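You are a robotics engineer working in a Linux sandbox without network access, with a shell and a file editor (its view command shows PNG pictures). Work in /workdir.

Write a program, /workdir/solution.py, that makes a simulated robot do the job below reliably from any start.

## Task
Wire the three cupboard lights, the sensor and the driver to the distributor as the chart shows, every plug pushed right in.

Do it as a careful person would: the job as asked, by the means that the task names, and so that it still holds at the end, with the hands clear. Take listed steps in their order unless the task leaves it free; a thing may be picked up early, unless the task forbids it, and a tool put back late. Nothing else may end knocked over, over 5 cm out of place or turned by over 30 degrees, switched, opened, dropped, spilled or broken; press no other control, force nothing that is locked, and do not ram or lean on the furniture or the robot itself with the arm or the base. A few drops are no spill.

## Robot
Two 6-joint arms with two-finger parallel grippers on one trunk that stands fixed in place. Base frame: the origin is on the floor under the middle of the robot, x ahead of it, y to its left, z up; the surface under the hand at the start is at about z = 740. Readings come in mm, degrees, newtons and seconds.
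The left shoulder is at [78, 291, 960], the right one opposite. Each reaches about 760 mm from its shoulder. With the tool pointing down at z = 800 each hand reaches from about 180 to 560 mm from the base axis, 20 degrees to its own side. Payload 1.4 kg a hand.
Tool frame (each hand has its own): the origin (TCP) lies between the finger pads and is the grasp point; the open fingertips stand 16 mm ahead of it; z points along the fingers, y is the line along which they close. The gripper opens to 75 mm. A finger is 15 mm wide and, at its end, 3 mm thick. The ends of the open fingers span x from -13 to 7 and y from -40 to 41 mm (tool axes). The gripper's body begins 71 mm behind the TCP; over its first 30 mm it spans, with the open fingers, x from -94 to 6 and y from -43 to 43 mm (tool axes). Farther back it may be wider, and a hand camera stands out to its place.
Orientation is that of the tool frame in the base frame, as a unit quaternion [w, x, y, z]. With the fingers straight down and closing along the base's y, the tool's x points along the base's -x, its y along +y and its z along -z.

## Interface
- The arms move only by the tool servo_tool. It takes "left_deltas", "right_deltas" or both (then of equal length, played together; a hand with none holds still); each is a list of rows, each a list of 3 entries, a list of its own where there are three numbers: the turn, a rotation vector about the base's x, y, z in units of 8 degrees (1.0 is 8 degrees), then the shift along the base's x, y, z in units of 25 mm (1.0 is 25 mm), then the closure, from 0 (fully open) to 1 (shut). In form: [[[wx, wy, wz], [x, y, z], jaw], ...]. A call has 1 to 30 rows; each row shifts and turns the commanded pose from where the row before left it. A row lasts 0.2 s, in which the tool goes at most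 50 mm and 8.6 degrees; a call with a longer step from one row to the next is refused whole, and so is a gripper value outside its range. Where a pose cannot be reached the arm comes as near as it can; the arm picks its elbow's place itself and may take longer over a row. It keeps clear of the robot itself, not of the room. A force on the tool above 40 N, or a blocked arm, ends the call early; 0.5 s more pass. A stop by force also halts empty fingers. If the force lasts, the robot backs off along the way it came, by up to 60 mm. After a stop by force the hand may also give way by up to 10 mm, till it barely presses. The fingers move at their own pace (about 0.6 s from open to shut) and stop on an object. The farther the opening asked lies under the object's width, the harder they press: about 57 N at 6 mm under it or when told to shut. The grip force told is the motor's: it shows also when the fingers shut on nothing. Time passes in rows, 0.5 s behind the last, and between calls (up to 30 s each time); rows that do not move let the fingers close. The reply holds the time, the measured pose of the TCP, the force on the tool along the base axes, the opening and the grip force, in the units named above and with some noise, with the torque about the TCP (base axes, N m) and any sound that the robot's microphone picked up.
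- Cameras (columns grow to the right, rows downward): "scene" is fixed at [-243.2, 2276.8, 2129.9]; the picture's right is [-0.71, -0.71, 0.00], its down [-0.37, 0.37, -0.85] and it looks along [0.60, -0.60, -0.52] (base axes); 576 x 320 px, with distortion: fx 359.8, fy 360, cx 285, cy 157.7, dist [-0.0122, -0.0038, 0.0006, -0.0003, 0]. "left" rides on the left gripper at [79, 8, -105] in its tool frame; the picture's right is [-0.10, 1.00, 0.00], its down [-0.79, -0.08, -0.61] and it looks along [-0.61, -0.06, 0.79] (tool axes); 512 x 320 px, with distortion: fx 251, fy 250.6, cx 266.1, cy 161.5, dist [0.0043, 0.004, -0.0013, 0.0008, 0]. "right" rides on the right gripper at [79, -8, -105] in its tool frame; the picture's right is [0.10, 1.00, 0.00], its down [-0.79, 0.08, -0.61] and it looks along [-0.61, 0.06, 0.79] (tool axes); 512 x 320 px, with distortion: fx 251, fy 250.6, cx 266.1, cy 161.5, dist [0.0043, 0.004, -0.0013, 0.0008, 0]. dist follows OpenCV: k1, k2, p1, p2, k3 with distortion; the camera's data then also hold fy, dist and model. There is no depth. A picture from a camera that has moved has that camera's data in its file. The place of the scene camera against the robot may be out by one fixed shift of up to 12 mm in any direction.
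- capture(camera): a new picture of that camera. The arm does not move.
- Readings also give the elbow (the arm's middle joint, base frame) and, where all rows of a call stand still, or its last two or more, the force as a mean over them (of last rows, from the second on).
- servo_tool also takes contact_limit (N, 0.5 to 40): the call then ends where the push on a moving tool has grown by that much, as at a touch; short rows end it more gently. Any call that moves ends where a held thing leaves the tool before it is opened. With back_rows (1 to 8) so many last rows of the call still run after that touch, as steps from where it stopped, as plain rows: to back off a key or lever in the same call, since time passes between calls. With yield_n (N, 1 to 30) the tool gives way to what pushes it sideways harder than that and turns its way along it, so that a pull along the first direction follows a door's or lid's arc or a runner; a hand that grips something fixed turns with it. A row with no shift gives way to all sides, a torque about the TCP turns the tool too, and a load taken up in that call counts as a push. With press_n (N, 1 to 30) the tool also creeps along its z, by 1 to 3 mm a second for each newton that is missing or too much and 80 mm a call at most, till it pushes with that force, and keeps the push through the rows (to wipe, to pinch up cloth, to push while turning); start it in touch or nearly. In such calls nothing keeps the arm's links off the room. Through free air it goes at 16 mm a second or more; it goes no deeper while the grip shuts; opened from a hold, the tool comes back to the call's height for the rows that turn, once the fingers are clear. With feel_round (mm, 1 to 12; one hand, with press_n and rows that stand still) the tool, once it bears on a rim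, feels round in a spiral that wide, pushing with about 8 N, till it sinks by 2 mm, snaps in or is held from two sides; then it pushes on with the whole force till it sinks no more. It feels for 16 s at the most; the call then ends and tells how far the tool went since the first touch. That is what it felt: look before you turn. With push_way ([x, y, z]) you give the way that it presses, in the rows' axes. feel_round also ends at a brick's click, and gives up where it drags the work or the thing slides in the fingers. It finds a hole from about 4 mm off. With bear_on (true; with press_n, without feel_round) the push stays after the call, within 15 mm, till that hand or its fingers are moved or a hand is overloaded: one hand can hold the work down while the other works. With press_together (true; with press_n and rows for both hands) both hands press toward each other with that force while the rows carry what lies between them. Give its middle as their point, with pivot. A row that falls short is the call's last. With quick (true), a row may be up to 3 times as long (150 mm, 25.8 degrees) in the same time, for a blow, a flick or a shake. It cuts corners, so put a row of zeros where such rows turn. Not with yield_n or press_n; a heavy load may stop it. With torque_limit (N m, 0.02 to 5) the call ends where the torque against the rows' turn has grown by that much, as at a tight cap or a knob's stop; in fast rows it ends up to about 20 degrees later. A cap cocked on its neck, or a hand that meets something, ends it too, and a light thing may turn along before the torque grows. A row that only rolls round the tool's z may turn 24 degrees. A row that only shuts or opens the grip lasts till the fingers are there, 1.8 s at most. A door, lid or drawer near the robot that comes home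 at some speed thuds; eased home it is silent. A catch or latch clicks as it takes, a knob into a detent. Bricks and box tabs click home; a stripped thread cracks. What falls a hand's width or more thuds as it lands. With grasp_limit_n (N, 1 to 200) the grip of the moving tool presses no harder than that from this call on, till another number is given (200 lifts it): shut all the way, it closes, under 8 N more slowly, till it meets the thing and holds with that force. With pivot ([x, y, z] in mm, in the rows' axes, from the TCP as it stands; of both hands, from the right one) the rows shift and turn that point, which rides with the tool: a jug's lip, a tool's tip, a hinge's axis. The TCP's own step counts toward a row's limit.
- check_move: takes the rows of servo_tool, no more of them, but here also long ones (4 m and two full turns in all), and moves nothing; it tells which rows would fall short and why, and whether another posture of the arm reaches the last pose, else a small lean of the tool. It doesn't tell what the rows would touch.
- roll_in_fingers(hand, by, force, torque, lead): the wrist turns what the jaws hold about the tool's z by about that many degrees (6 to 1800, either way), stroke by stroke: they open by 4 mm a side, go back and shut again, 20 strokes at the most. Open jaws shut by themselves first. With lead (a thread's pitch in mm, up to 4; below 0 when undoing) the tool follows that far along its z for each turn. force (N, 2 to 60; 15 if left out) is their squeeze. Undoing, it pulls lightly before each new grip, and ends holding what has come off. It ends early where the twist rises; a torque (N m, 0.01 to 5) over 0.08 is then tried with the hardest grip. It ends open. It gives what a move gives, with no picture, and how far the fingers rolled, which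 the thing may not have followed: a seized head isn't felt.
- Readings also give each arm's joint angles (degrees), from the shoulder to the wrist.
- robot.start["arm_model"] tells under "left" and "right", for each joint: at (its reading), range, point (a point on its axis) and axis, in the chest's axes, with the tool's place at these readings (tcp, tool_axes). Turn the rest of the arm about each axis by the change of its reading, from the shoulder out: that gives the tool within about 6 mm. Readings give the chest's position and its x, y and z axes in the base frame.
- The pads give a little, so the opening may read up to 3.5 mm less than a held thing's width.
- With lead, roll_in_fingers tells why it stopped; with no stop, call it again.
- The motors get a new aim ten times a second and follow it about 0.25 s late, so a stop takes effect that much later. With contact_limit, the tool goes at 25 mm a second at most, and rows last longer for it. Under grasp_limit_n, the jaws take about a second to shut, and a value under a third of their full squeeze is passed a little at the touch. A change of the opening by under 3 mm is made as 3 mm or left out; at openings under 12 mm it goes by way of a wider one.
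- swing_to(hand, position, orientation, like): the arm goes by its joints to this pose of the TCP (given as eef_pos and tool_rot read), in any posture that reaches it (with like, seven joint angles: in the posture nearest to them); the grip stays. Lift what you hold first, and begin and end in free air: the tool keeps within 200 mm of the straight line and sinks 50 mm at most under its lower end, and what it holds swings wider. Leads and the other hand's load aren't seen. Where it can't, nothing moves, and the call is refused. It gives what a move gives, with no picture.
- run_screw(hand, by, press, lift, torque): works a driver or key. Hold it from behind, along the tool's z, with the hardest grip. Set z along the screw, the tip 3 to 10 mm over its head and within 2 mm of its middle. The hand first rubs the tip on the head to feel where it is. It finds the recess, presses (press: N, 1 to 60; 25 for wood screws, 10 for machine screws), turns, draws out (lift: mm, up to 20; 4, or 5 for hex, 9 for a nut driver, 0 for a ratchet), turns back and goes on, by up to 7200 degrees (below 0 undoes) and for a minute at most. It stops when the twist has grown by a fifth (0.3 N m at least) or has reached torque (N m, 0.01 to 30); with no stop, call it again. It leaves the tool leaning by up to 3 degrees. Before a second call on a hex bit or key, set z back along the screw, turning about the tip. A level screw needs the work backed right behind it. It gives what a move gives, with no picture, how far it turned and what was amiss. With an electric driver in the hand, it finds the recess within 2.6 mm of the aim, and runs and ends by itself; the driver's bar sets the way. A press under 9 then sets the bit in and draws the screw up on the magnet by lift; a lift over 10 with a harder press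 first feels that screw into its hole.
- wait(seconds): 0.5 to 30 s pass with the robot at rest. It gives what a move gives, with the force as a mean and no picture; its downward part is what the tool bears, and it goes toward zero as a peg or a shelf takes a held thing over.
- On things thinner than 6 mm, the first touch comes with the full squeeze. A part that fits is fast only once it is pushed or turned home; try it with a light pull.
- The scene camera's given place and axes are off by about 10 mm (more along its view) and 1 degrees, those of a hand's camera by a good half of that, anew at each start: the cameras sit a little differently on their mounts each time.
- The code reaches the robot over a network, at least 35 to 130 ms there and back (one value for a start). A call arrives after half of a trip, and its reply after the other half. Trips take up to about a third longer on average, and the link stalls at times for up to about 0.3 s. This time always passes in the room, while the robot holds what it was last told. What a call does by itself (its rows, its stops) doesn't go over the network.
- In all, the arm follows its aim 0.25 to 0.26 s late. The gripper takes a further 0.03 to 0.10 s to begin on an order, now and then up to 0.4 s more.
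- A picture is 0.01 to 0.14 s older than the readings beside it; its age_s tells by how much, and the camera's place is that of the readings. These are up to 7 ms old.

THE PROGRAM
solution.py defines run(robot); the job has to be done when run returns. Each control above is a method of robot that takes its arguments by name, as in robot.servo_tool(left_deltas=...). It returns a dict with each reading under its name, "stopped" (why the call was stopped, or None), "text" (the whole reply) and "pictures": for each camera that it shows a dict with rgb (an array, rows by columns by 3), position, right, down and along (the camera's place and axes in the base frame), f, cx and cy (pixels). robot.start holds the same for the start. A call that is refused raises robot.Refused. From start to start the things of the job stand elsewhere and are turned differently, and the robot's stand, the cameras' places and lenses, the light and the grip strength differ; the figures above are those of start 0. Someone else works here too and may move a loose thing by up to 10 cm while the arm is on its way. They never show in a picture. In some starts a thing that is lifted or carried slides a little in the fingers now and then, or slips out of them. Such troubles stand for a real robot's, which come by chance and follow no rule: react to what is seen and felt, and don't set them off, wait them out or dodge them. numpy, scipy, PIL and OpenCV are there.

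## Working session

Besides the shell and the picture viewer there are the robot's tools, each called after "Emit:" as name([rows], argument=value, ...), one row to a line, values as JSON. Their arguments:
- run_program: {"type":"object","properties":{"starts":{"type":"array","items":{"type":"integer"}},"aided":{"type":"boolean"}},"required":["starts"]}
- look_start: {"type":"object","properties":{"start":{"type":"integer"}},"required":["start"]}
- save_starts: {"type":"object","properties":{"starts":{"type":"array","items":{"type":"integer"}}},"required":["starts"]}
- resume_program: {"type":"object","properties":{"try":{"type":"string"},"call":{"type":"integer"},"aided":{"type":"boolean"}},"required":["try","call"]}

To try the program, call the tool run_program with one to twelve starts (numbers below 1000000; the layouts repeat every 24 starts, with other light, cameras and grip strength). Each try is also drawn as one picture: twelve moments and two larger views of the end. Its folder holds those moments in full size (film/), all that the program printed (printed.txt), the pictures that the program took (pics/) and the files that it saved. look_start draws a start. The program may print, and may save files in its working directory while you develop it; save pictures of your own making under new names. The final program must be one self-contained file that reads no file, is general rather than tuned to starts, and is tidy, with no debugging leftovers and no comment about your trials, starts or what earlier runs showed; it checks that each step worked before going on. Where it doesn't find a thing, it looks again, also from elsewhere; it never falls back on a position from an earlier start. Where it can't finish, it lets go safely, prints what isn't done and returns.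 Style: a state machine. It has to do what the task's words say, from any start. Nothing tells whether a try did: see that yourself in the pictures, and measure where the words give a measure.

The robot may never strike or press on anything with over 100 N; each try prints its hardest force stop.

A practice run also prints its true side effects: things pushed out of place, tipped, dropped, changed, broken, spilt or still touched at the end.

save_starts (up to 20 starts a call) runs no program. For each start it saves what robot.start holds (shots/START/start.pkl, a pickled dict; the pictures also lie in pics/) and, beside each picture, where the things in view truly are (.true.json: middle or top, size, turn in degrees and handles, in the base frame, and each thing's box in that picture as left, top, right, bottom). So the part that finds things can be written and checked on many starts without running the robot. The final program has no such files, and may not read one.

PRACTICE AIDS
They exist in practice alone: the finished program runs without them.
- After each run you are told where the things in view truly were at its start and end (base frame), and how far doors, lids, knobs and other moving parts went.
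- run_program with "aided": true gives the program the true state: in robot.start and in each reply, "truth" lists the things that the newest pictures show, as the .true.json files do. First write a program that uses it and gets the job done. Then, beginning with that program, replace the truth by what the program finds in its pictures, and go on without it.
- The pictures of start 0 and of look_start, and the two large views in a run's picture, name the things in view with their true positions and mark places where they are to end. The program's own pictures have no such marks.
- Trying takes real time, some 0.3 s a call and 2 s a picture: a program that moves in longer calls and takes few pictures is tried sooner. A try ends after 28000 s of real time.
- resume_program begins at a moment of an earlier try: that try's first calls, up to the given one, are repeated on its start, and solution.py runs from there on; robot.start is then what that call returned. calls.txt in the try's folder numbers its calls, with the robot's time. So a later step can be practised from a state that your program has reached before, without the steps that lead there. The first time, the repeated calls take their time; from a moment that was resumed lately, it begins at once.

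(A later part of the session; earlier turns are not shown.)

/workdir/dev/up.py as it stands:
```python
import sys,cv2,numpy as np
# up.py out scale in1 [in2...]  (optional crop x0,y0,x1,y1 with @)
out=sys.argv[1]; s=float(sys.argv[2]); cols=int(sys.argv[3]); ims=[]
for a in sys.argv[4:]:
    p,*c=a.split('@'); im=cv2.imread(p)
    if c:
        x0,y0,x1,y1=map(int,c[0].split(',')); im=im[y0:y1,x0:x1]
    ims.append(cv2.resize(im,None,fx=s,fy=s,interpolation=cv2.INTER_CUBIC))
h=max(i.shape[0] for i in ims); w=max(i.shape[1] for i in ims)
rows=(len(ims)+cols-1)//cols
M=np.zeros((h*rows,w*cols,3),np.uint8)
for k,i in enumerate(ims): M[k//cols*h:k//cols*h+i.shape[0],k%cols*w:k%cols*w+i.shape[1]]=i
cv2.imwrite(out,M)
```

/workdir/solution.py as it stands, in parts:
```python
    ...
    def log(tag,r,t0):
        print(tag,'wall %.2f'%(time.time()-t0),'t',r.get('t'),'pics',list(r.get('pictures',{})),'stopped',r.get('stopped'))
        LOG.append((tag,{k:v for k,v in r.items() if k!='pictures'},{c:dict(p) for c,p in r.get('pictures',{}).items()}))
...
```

```bash
cd /workdir; R=runs/004_start0; python3 dev/up.py view/a.png 1.5 2 $R/pics/{003,006,008,010,014,016}_left.png;  python3 dev/up.py view/b.png 1.5 2 $R/pics/{019,021,023,026}_left.png $R/film/{04_11s,07_23s}.png; python3 - <<'E'
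import pickle
L=pickle.load(open('runs/004_start0/log.pkl','rb'))
print([l for l in L if l[0]=='move'][-1][1]['text'])
print({t['name'] for l in L for t in l[1].get('truth',[])})
E
head -1 $R/printed.txt | cut -c380-
```

```text
t: 27.8
left_eef_pos: [304.4, -101.0, 833.4]
left_tool_rot: [0.005, 0.702, 0.712, -0.002]
left_ft_force: [-3.5, 7.2, -0.2]
left_ft_torque: [-0.06, -0.04, 0.03]
left_finger_gap: 75.2
left_grasp_force: 0.1
left_joint angles: [61.1, 62.0, 0.0, 44.1, 73.3, 90.0, -28.0]
left_elbow: [182.0, 78.1, 1084.0]
right_eef_pos: [275.5, -304.4, 987.1]
right_tool_rot: [0.014, -0.071, 0.997, 0.003]
right_ft_force: [1.7, -0.4, 2.5]
right_ft_torque: [-0.03, 0.07, -0.01]
right_finger_gap: 75.2
right_grasp_force: 0.0
right_joint angles: [0.1, -4.3, 0.0, 106.8, 75.9, 89.5, -8.0]
right_elbow: [59.9, -300.0, 1222.8]
right hand out of reach, approached as far as the arm can: row 2 (row 2: the arm would meet the other arm; short by 20.0 mm and 7.0 degrees)
right joints allow a turn about the tool's z of: [130.0, 0.0]
chest position: [-0.0, 0.1, 960.1]
chest axes: [[1.0, 0.0, 0.0], [0.0, 1.0, 0.0], [0.0, 0.0, 1.0]]
{'manifold leaflet', 'black lead', 'black plug', 'white lead', 'blue rag', 'wiring chart', 'white plug', 'red lead', 'red plug'}
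l'] ['Refused', 'start']
```

View /workdir/view/a.png

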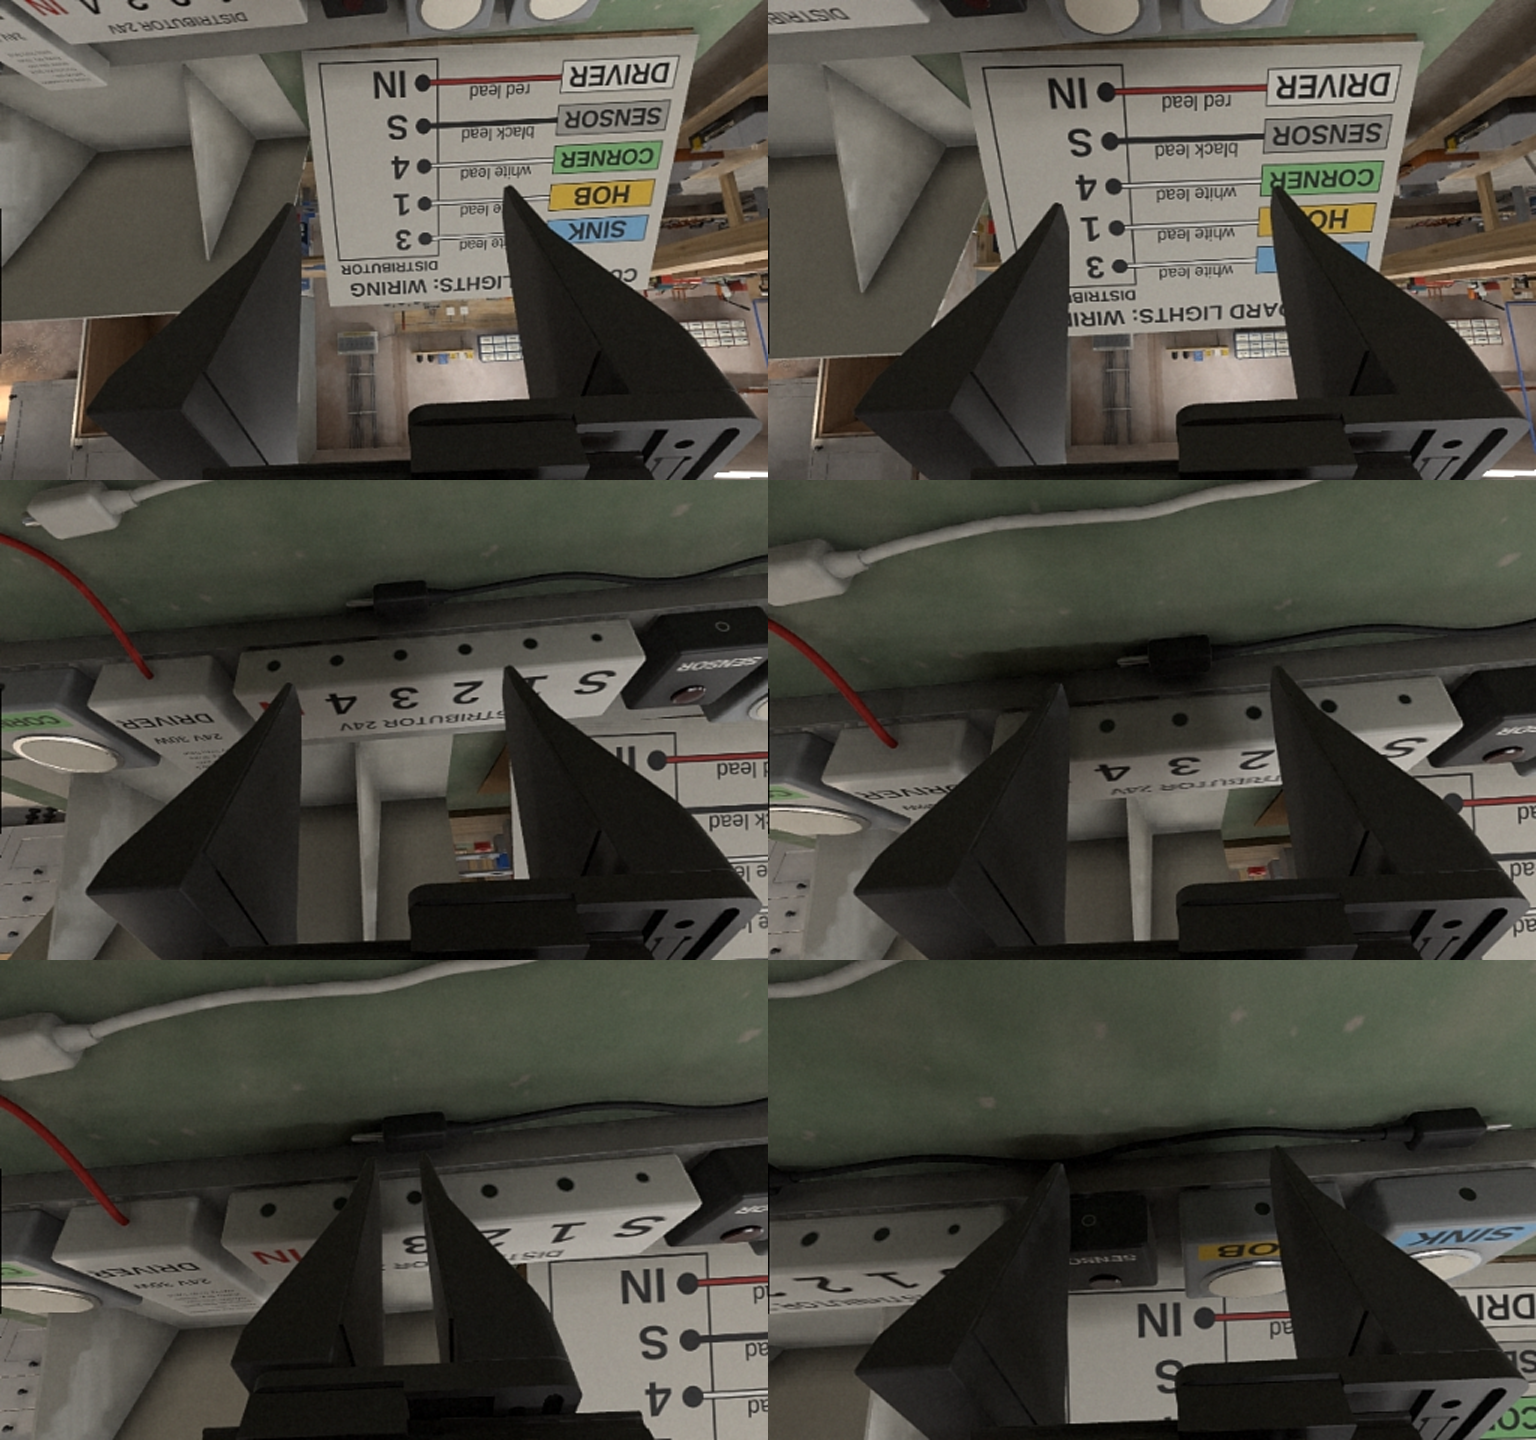

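View /workdir/view/b.png

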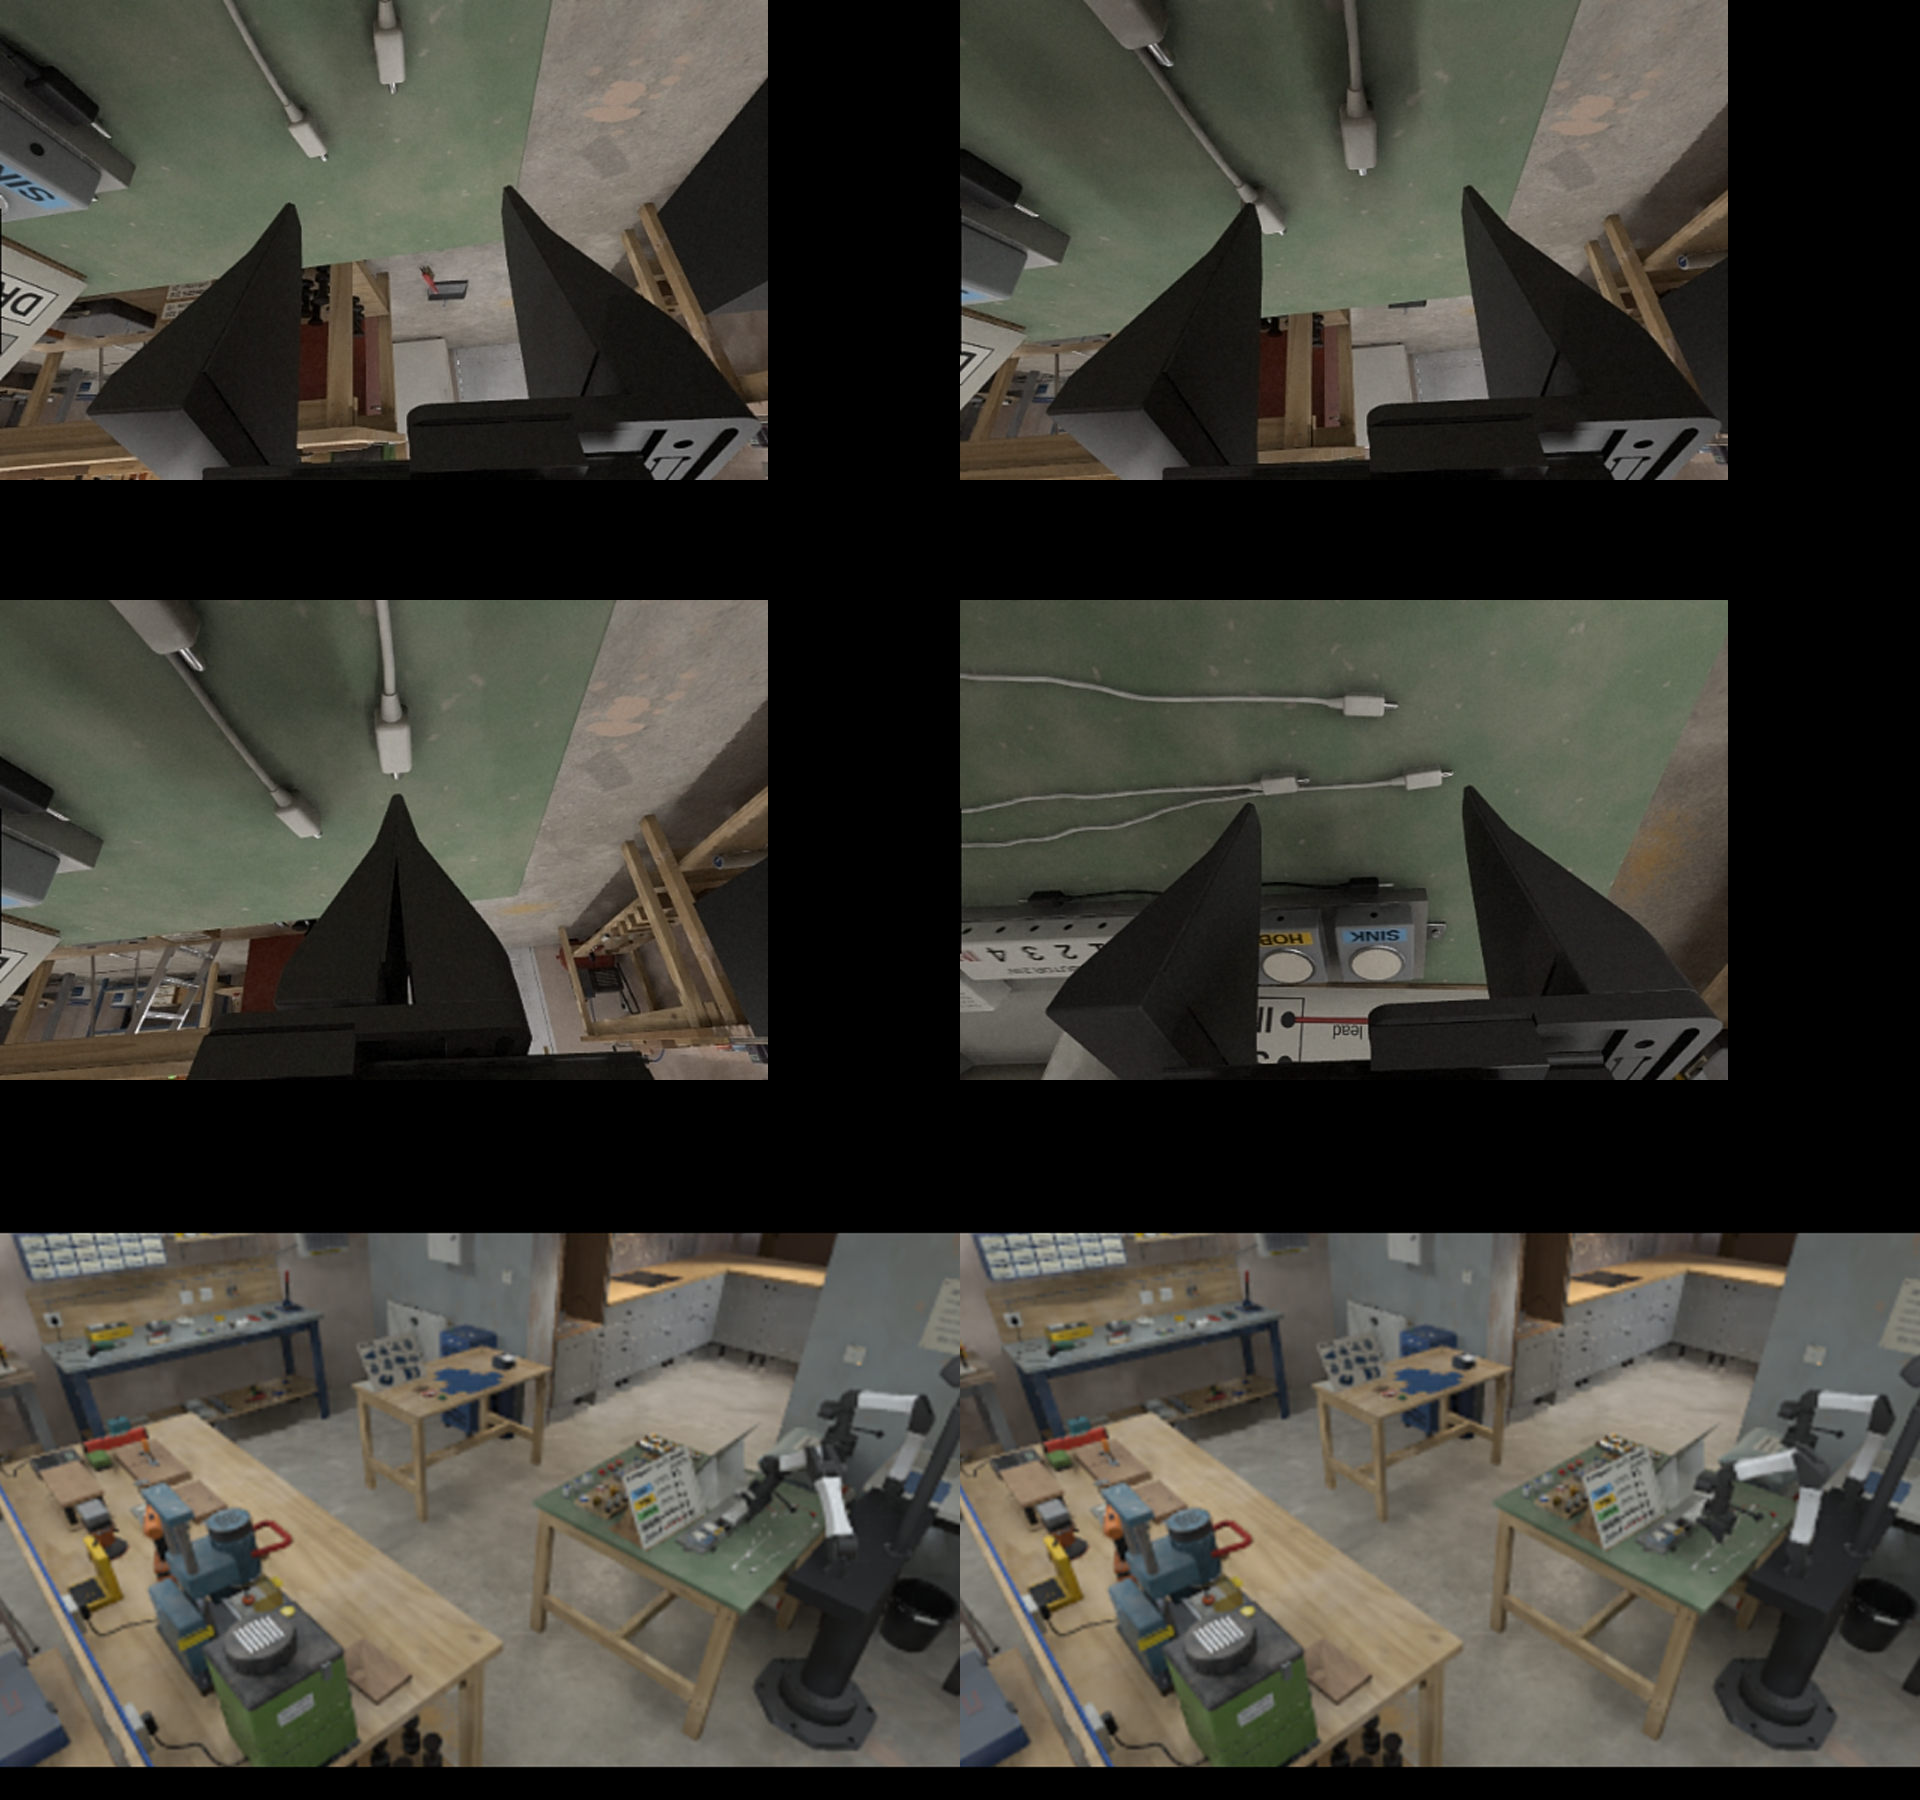

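```bash
cd /workdir; cat > dev/kin.py <<'E'
import numpy as np
from scipy.spatial.transform import Rotation as Rot
def Rq(q): return Rot.from_quat([q[1],q[2],q[3],q[0]]).as_matrix()
def rv(v):
    v=np.asarray(v,float); a=np.linalg.norm(v)
    if a<1e-12: return np.eye(3)
    k=v/a; K=np.array([[0,-k[2],k[1]],[k[2],0,-k[0]],[-k[1],k[0],0]])
    return np.eye(3)+np.sin(a)*K+(1-np.cos(a))*K@K
def lg(R): return Rot.from_matrix(R).as_rotvec()
def Rtool(yaw,tilt,roll=0):
    return rv([0,0,np.radians(yaw)])@rv([np.radians(roll),0,0])@rv([0,-np.radians(tilt),0])@np.diag([-1.,1,-1])
J=[0,1,3,4,5,6]
class Kin:
    def __init__(s,start,h):
        m=start['arm_model'][h]; c=np.array(start['chest position']); 
        s.at=np.array(m['at'])[J]; s.rng=np.array(m['range'])[J]
        s.pt=np.array(m['point'])[J]+c; s.ax=np.array(m['axis'])[J]; s.ax/=np.linalg.norm(s.ax,axis=1)[:,None]
        s.tcp=np.array(m['tcp'])+c; U,_,V=np.linalg.svd(np.array(m['tool_axes']).T); s.R0=U@V
    def fk(s,q,full=False):
        R=np.eye(3); t=np.zeros(3); P=[];A=[]
        for i in range(6):
            P.append(R@s.pt[i]+t); A.append(R@s.ax[i])
            Ri=rv(s.ax[i]*np.radians(q[i]-s.at[i])); t=R@(s.pt[i]-Ri@s.pt[i])+t; R=R@Ri
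        p=R@s.tcp+t; R=R@s.R0
        return (p,R,np.array(P),np.array(A)) if full else (p,R)
    def ik(s,p,R,q0=None,it=60):
        q=np.array(s.at if q0 is None else q0,float)
        for _ in range(it):
            pp,RR,P,A=s.fk(q,True)
            e=np.r_[p-pp,200*lg(R@RR.T)]
            if np.linalg.norm(e)<0.05: break
            Jm=np.vstack([np.cross(A,pp-P).T,200*A.T])
            dq=np.degrees(Jm.T@np.linalg.solve(Jm@Jm.T+25*np.eye(6),e))
            dq*=min(1,20/np.abs(dq).max())
            q=np.clip(q+dq,s.rng[:,0],s.rng[:,1])
        return q,np.linalg.norm(e)
    def margin(s,p,R):
        q,e=s.ik(np.array(p,float),R)
        if e>1: return -e,q
        m=np.minimum(q-s.rng[:,0],s.rng[:,1]-q); m[2]-=12
        return m.min(),q
E
python3 - <<'E'
import sys; sys.path.insert(0,'dev')
from kin import *
import pickle
S=pickle.load(open('shots/0/start.pkl','rb'))
L=pickle.load(open('runs/004_start0/log.pkl','rb'))
K={h:Kin(S,h) for h in('left','right')}
for tag,r,p in L:
    if tag=='move':
        h='left'
        pp,R=K[h].fk(np.array(r[h+'_joint angles'])[J]); Rr=Rq(r[h+'_tool_rot']); last=r
        print(np.round(pp-r[h+'_eef_pos'],1),np.round(np.degrees(lg(R@Rr.T)),2))
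    elif 'left' in p:
        c=p['left']; Rr=Rq(last['left_tool_rot'])
        print('     cam',np.round(Rr.T@(c['position']-last['left_eef_pos']),1),np.round(Rr.T@c['along'],3),np.round(Rr.T@c['right'],3),c['age_s'])
for s in range(0,8):
    S=pickle.load(open(f'shots/{s}/start.pkl','rb'))
    for h in ('left','right'):
        c=S['pictures'][h]; Rr=Rq(S[h+'_tool_rot'])
        print(s,h,np.round(Rr.T@(c['position']-S[h+'_eef_pos']),1),np.round(Rr.T@c['along'],3),np.round(Rr.T@c['right'],3),c['f'],c['fy'],c['cx'],c['cy'],c['dist'])
E
```

```text
[ 0.  -0.1  0.5] [-0.06 -0.13  0.02]
[ 0.2  0.1 -0. ] [-0.   -0.05  0.02]
     cam [  78.9    7.2 -104.1] [-0.61  -0.059  0.79 ] [-0.096  0.995  0.001] 0.044
[ 0.1 -0.1 -0.1] [-0.04  0.05 -0.08]
     cam [  79.1    7.7 -104.5] [-0.608 -0.059  0.792] [-0.095  0.996  0.001] 0.03
[0.  0.2 0.4] [-0.1  -0.05 -0.03]
     cam [  79.3    7.4 -104.5] [-0.609 -0.06   0.791] [-0.096  0.995  0.002] 0.045
[0.4 0.4 0.4] [ 0.1  -0.1   0.02]
     cam [  79.1    7.3 -104.4] [-0.609 -0.058  0.791] [-0.096  0.995 -0.001] 0.022
[-0.1  0.1  0.3] [ 0.08 -0.02 -0.12]
[-0.2  0.  -0.2] [0.04 0.05 0.02]
     cam [  78.9    6.8 -104.3] [-0.609 -0.058  0.791] [-0.095  0.996  0.   ] 0.047
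[-0.1 -0.2 -0.2] [ 0.01  0.05 -0.03]
     cam [  79.4    8.6 -104.6] [-0.608 -0.057  0.792] [-0.094  0.996 -0.001] 0.021
[-0.1  0.3 -0.1] [-0.07  0.06  0.05]
     cam [  79.3    7.3 -104.8] [-0.607 -0.058  0.793] [-0.096  0.995 -0.001] 0.037
[-0.   0.2  0.2] [0.02 0.03 0.01]
     cam [  79.6    7.1 -104.4] [-0.608 -0.058  0.792] [-0.096  0.995 -0.001] 0.023
[0.  0.2 0.2] [ 0.08 -0.06  0.03]
     cam [  79.8    7.5 -104.7] [-0.609 -0.058  0.791] [-0.096  0.995 -0.001] 0.043
[-0.4  0.2  0. ] [-0.12  0.08  0.15]
     cam [  79.     7.7 -104.8] [-0.608 -0.061  0.792] [-0.096  0.995  0.003] 0.026
[-0.2 -0.  -0.3] [-0.05  0.03 -0.08]
[ 0.2  0.6 -0.3] [ 0.03 -0.05  0.08]
     cam [  79.     8.1 -104.6] [-0.611 -0.058  0.789] [-0.096  0.995 -0.001] 0.04
0 left [  79.1    6.9 -104.5] [-0.61  -0.061  0.79 ] [-0.097  0.995  0.001] 251.0 250.6 266.1 161.5 [ 0.0043  0.004  -0.0013  0.0008  0.    ]
0 right [  79.8   -8.4 -105.2] [-0.61   0.059  0.79 ] [0.099 0.995 0.002] 251.0 250.6 266.1 161.5 [ 0.0043  0.004  -0.0013  0.0008  0.    ]
1 left [  79.1    7.4 -104.8] [-0.608 -0.059  0.792] [-0.096  0.995  0.   ] 251.0 250.6 266.1 161.5 [ 0.0043  0.004  -0.0013  0.0008  0.    ]
1 right [  79.8   -7.5 -105.1] [-0.609  0.06   0.791] [0.098 0.995 0.   ] 251.0 250.6 266.1 161.5 [ 0.0043  0.004  -0.0013  0.0008  0.    ]
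2 left [  79.4    8.3 -104.5] [-0.609 -0.059  0.791] [-0.097  0.995 -0.001] 251.0 250.6 266.1 161.5 [ 0.0043  0.004  -0.0013  0.0008  0.    ]
2 right [  78.5   -7.6 -105.2] [-0.609  0.062  0.791] [ 0.098  0.995 -0.002] 251.0 250.6 266.1 161.5 [ 0.0043  0.004  -0.0013  0.0008  0.    ]
3 left [  78.7    7.9 -104.4] [-0.611 -0.059  0.789] [-0.096  0.995  0.   ] 251.0 250.6 266.1 161.5 [ 0.0043  0.004  -0.0013  0.0008  0.    ]
3 right [  79.4   -8.7 -105.1] [-0.609  0.06   0.791] [ 0.097  0.995 -0.001] 251.0 250.6 266.1 161.5 [ 0.0043  0.004  -0.0013  0.0008  0.    ]
4 left [  78.9    7.2 -104.6] [-0.608 -0.061  0.792] [-0.098  0.995  0.001] 251.0 250.6 266.1 161.5 [ 0.0043  0.004  -0.0013  0.0008  0.    ]
4 right [  80.1   -8.3 -105.3] [-0.607  0.057  0.792] [0.096 0.995 0.001] 251.0 250.6 266.1 161.5 [ 0.0043  0.004  -0.0013  0.0008  0.    ]
5 left [  79.1    7.1 -104.6] [-0.608 -0.06   0.791] [-0.098  0.995  0.001] 251.0 250.6 266.1 161.5 [ 0.0043  0.004  -0.0013  0.0008  0.    ]
5 right [  79.9   -7.4 -105.4] [-0.608  0.058  0.791] [0.096 0.995 0.001] 251.0 250.6 266.1 161.5 [ 0.0043  0.004  -0.0013  0.0008  0.    ]
6 left [  79.     8.3 -104.4] [-0.608 -0.059  0.791] [-0.098  0.995 -0.001] 251.0 250.6 266.1 161.5 [ 0.0043  0.004  -0.0013  0.0008  0.    ]
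6 right [  78.3   -8.4 -105.4] [-0.609  0.06   0.791] [ 0.097  0.995 -0.001] 251.0 250.6 266.1 161.5 [ 0.0043  0.004  -0.0013  0.0008  0.    ]
7 left [  78.5    7.9 -104.5] [-0.609 -0.059  0.791] [-0.097  0.995  0.   ] 251.0 250.6 266.1 161.5 [ 0.0043  0.004  -0.0013  0.0008  0.    ]
7 right [  79.3   -8.4 -105.1] [-0.61   0.059  0.791] [ 0.096  0.995 -0.   ] 251.0 250.6 266.1 161.5 [ 0.0043  0.004  -0.0013  0.0008  0.    ]
```

```bash
cd /workdir; cat > dev/reach.py <<'E'
import sys; sys.path.insert(0,'dev')
from kin import *
import pickle
S=pickle.load(open('shots/0/start.pkl','rb'))
K={h:Kin(S,h) for h in('left','right')}
def show(h,yaw,tilts,z):
    print(h,'yaw',yaw,'tilts',tilts,'z',z,' (y from 450 to -450)')
    for x in range(750,199,-50):
        print('%4d '%x+' | '.join(''.join((lambda m:'#' if m>6 else '+' if m>0 else '.')(K[h].margin([x,y,z],Rtool(yaw,t))[0]) for y in range(450,-451,-50)) for t in tilts))
for h,yaw,z in [('left',0,772),('left',90,750),('left',-90,750),('right',90,750),('right',-90,750),('right',-170,750)]:
    show(h,yaw,[0,15,30,45],z)
E
python3 dev/reach.py
```

```text
left yaw 0 tilts [0, 15, 30, 45] z 772  (y from 450 to -450)
 750 ................... | ................... | ................... | ...................
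 700 ................... | ................... | ................... | #######............
 650 ................... | ................... | #######............ | #########..........
 600 ................... | .#####............. | #########.......... | ###########........
 550 ................... | #########.......... | ##########......... | ############.......
 500 ########........... | ##########......... | ###########........ | #############......
 450 ##########......... | ###########........ | ############....... | #############......
 400 ###########........ | ############....... | #############...... | ##############.....
 350 ############....... | #############...... | #############...... | #++.++########.....
 300 #############...... | #############...... | ##+++#########..... | +.....+#######.....
 250 #############...... | ###+##########..... | #.....########..... | .......#######.....
 200 ##############..... | #+...+########..... | +.....+#######..... | .......#######.....
left yaw 90 tilts [0, 15, 30, 45] z 750  (y from 450 to -450)
 750 ................... | ................... | ................... | ...................
 700 ................... | ................... | ................... | ...................
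 650 ................... | ................... | ................... | ...................
 600 ................... | ................... | ................... | #..................
 550 ########+.......... | #######............ | ######............. | #####..............
 500 ########+.......... | #######+........... | ######+............ | ####+..............
 450 ########+.......... | #######............ | #####+............. | ####+..............
 400 #######+........... | ######+............ | #####+............. | ####...............
 350 #######............ | ######............. | #####.............. | ###+...............
 300 ######+............ | #####+............. | ####+.............. | ###+...............
 250 ######............. | #####.............. | ####............... | +##................
 200 ##+................ | #+..+.............. | ...+............... | ..+................
left yaw -90 tilts [0, 15, 30, 45] z 750  (y from 450 to -450)
 750 ................... | ................... | ................... | ...................
 700 ................... | ................... | ................... | ...................
 650 ................... | ................... | ................... | ...................
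 600 ................... | ................... | ................... | ......#............
 550 #######............ | ########........... | .#########......... | ..#########........
 500 #########.......... | ##########......... | +##########........ | ..+##########......
 450 ##########......... | ###########........ | .+###########...... | ..+###########.....
 400 ###########........ | +###########....... | .+###########...... | ...############....
 350 ############....... | .############...... | ..############..... | ...+###########....
 300 +###########....... | .+###########...... | ..+############.... | ...+############...
 250 .############...... | ..############..... | ...############.... | ....##+#########...
 200 ....+########...... | ..+..+########..... | ...+...+#######.... | ....+...+########..
right yaw 90 tilts [0, 15, 30, 45] z 750  (y from 450 to -450)
 750 ................... | ................... | ................... | ...................
 700 ................... | ................... | ................... | ...................
 650 ................... | ................... | ................... | ...................
 600 ................... | ................... | ................... | ............#......
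 550 ............####### | ...........######## | .........#########. | ........#########..
 500 ..........######### | .........########## | ........##########+ | ......##########+..
 450 .........########## | ........########### | ......###########+. | .....###########+..
 400 ........########### | .......###########+ | ......###########+. | ....############...
 350 .......############ | ......############. | .....############.. | ....###########+...
 300 .......###########+ | .....+###########+. | ....############+.. | ...############+...
 250 ......############. | .....############.. | ....############... | ...#########+##....
 200 ......########+.... | .....########+..+.. | ....#######+...+... | ..########+...+....
right yaw -90 tilts [0, 15, 30, 45] z 750  (y from 450 to -450)
 750 ................... | ................... | ................... | ...................
 700 ................... | ................... | ................... | ...................
 650 ................... | ................... | ................... | ...................
 600 ................... | ................... | ................... | ..................#
 550 ..........+######## | ............####### | .............###### | ..............#####
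 500 ..........+######## | ...........+####### | ............+###### | ..............+####
 450 ..........+######## | ............####### | .............+##### | ..............+####
 400 ...........+####### | ............+###### | .............+##### | ...............####
 350 ............####### | .............###### | ..............##### | ...............+###
 300 ............+###### | .............+##### | ..............+#### | ...............+###
 250 .............###### | ..............##### | ...............#### | ................##+
 200 ................+## | ..............+..+# | ...............+... | ................+..
right yaw -170 tilts [0, 15, 30, 45] z 750  (y from 450 to -450)
 750 ................... | ................... | ................... | ...................
 700 ................... | ................... | ................... | ...................
 650 ................... | ................... | ................... | ...................
 600 ................... | ................... | ................... | ...................
 550 ................... | ................... | ................... | ...................
 500 ................... | ................... | ................... | ...................
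 450 ................... | ................... | ................... | ...................
 400 ................... | ................... | ................... | ...................
 350 ................... | ................... | ................... | ...................
 300 ................... | ................... | ................... | ...................
 250 ................... | ................... | ................... | ...................
 200 ..................# | ................... | ................... | ...................
```

```bash
cd /workdir; cat > dev/explib.py <<'E'
import time, pickle
LOG=[]
class X:
    def __init__(s,robot):
        s.robot=robot; s.r=robot.start; s.K={h:Kin(robot.start,h) for h in('left','right')}
        s.cmd={h:[np.array(s.r[h+'_eef_pos']),Rq(s.r[h+'_tool_rot'])] for h in('left','right')}
        s.jaw={'left':0,'right':0}
        LOG.append(('start',dict(robot.start)))
    def pose(s,h): return np.array(s.r[h+'_eef_pos']),Rq(s.r[h+'_tool_rot'])
    def servo(s,h,rows,**kw):
        s.r=s.robot.servo_tool(**{h+'_deltas':rows},**kw); LOG.append(('move',h,s.r,[c.copy() for c in s.cmd[h]]))
        if s.r['stopped'] or 'reach' in s.r['text']: print('  !!',s.r['stopped'],[l for l in s.r['text'].split('\n') if 'reach' in l])
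        return s.r
    def move(s,h,p,R,jaw=None,step=30,still=0,rebase=False,**kw):
        if jaw is not None: s.jaw[h]=jaw
        p=np.array(p,float); p0,R0=s.pose(h) if rebase else s.cmd[h]
        w=np.degrees(lg(R@R0.T)); d=p-p0
        n=int(max(1,np.ceil(np.linalg.norm(w)/8),np.ceil(np.linalg.norm(d)/step)))
        s.cmd[h]=[p,R]
        return s.servo(h,[[list(w/n/8),list(d/n/25),s.jaw[h]]]*n+[[[0,0,0],[0,0,0],s.jaw[h]]]*still,**kw)
    def rel(s,h,d,n=1,still=0,**kw):
        s.cmd[h][0]=s.cmd[h][0]+np.array(d,float)
        return s.servo(h,[[[0,0,0],list(np.array(d)/n/25),s.jaw[h]]]*n+[[[0,0,0],[0,0,0],s.jaw[h]]]*still,**kw)
    def err(s,h):
        p,R=s.pose(h); return np.round(p-s.cmd[h][0],1),np.round(np.degrees(lg(R@s.cmd[h][1].T)),1),s.r[h+'_ft_force']
    def wait(s,t):
        s.r=s.robot.wait(seconds=t); LOG.append(('wait',s.r)); return s.r
    def cap(s,h,tag=''):
        r=s.robot.capture(camera=h); LOG.append(('cap',h,r['pictures'][h],s.r,r.get('truth'),tag)); return r['pictures'][h]
    def save(s): pickle.dump(LOG,open('log.pkl','wb'))
E
cat > dev/exp2.py <<'E'
def run(robot):
    x=X(robot); rng=np.random.default_rng(1)
    for h,o,sg in (('left','right',1),('right','left',-1)):
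        x.move(o,[230,-sg*430,1000],Rtool(-sg*30,0))
        x.move(h,[300,sg*200,980],Rtool(0,0))
        last=(np.array([300,sg*200,980.]),0,0); n=0
        while n<45:
            p=np.array([rng.uniform(280,480),sg*rng.uniform(-150,380),rng.choice([815,830,860,900,960,1000])])
            yaw=rng.choice([0,0,0,-90,90,45,-45])+rng.uniform(-10,10); tilt=rng.uniform(-15 if p[2]>880 else 0,35)
            if abs(yaw-last[1])>100 or np.linalg.norm(p-last[0])>260: continue
            if p[0]>440 and (p[2]>900 or tilt<10 or abs(yaw)>20): continue
            if any(x.K[h].margin(last[0]+(p-last[0])*a,Rtool(last[1]+(yaw-last[1])*a,last[2]+(tilt-last[2])*a))[0]<6 for a in(1,.75,.5,.25)): continue
            x.move(h,p,Rtool(yaw,tilt),still=1); x.wait(0.5); x.cap(h); last=(p,yaw,tilt); n+=1
        x.move(h,[350,sg*150,900],Rtool(0,15)); x.move(h,[440,sg*100,815],Rtool(0,25))
        if h=='left':
            print('creep'); 
            for i in range(5): print(x.err(h)); x.wait(1)
            for ax in range(3):
                print('steps',ax)
                for d in [1]*7+[-1]*12+[1]*5:
                    v=np.zeros(3); v[ax]=d; x.rel(h,v); print(d,x.pose(h)[0],*x.err(h))
            for j in (0.5,0.7,0.8,1,0): x.move(h,x.cmd[h][0],x.cmd[h][1],jaw=j,still=3); x.cap(h,'jaw'); print(j,x.r[h+'_finger_gap'])
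        x.move(h,[300,sg*200,980],Rtool(0,0))
    x.save()
E
cat dev/kin.py dev/explib.py dev/exp2.py > solution.py
```

```text
(no output)
```

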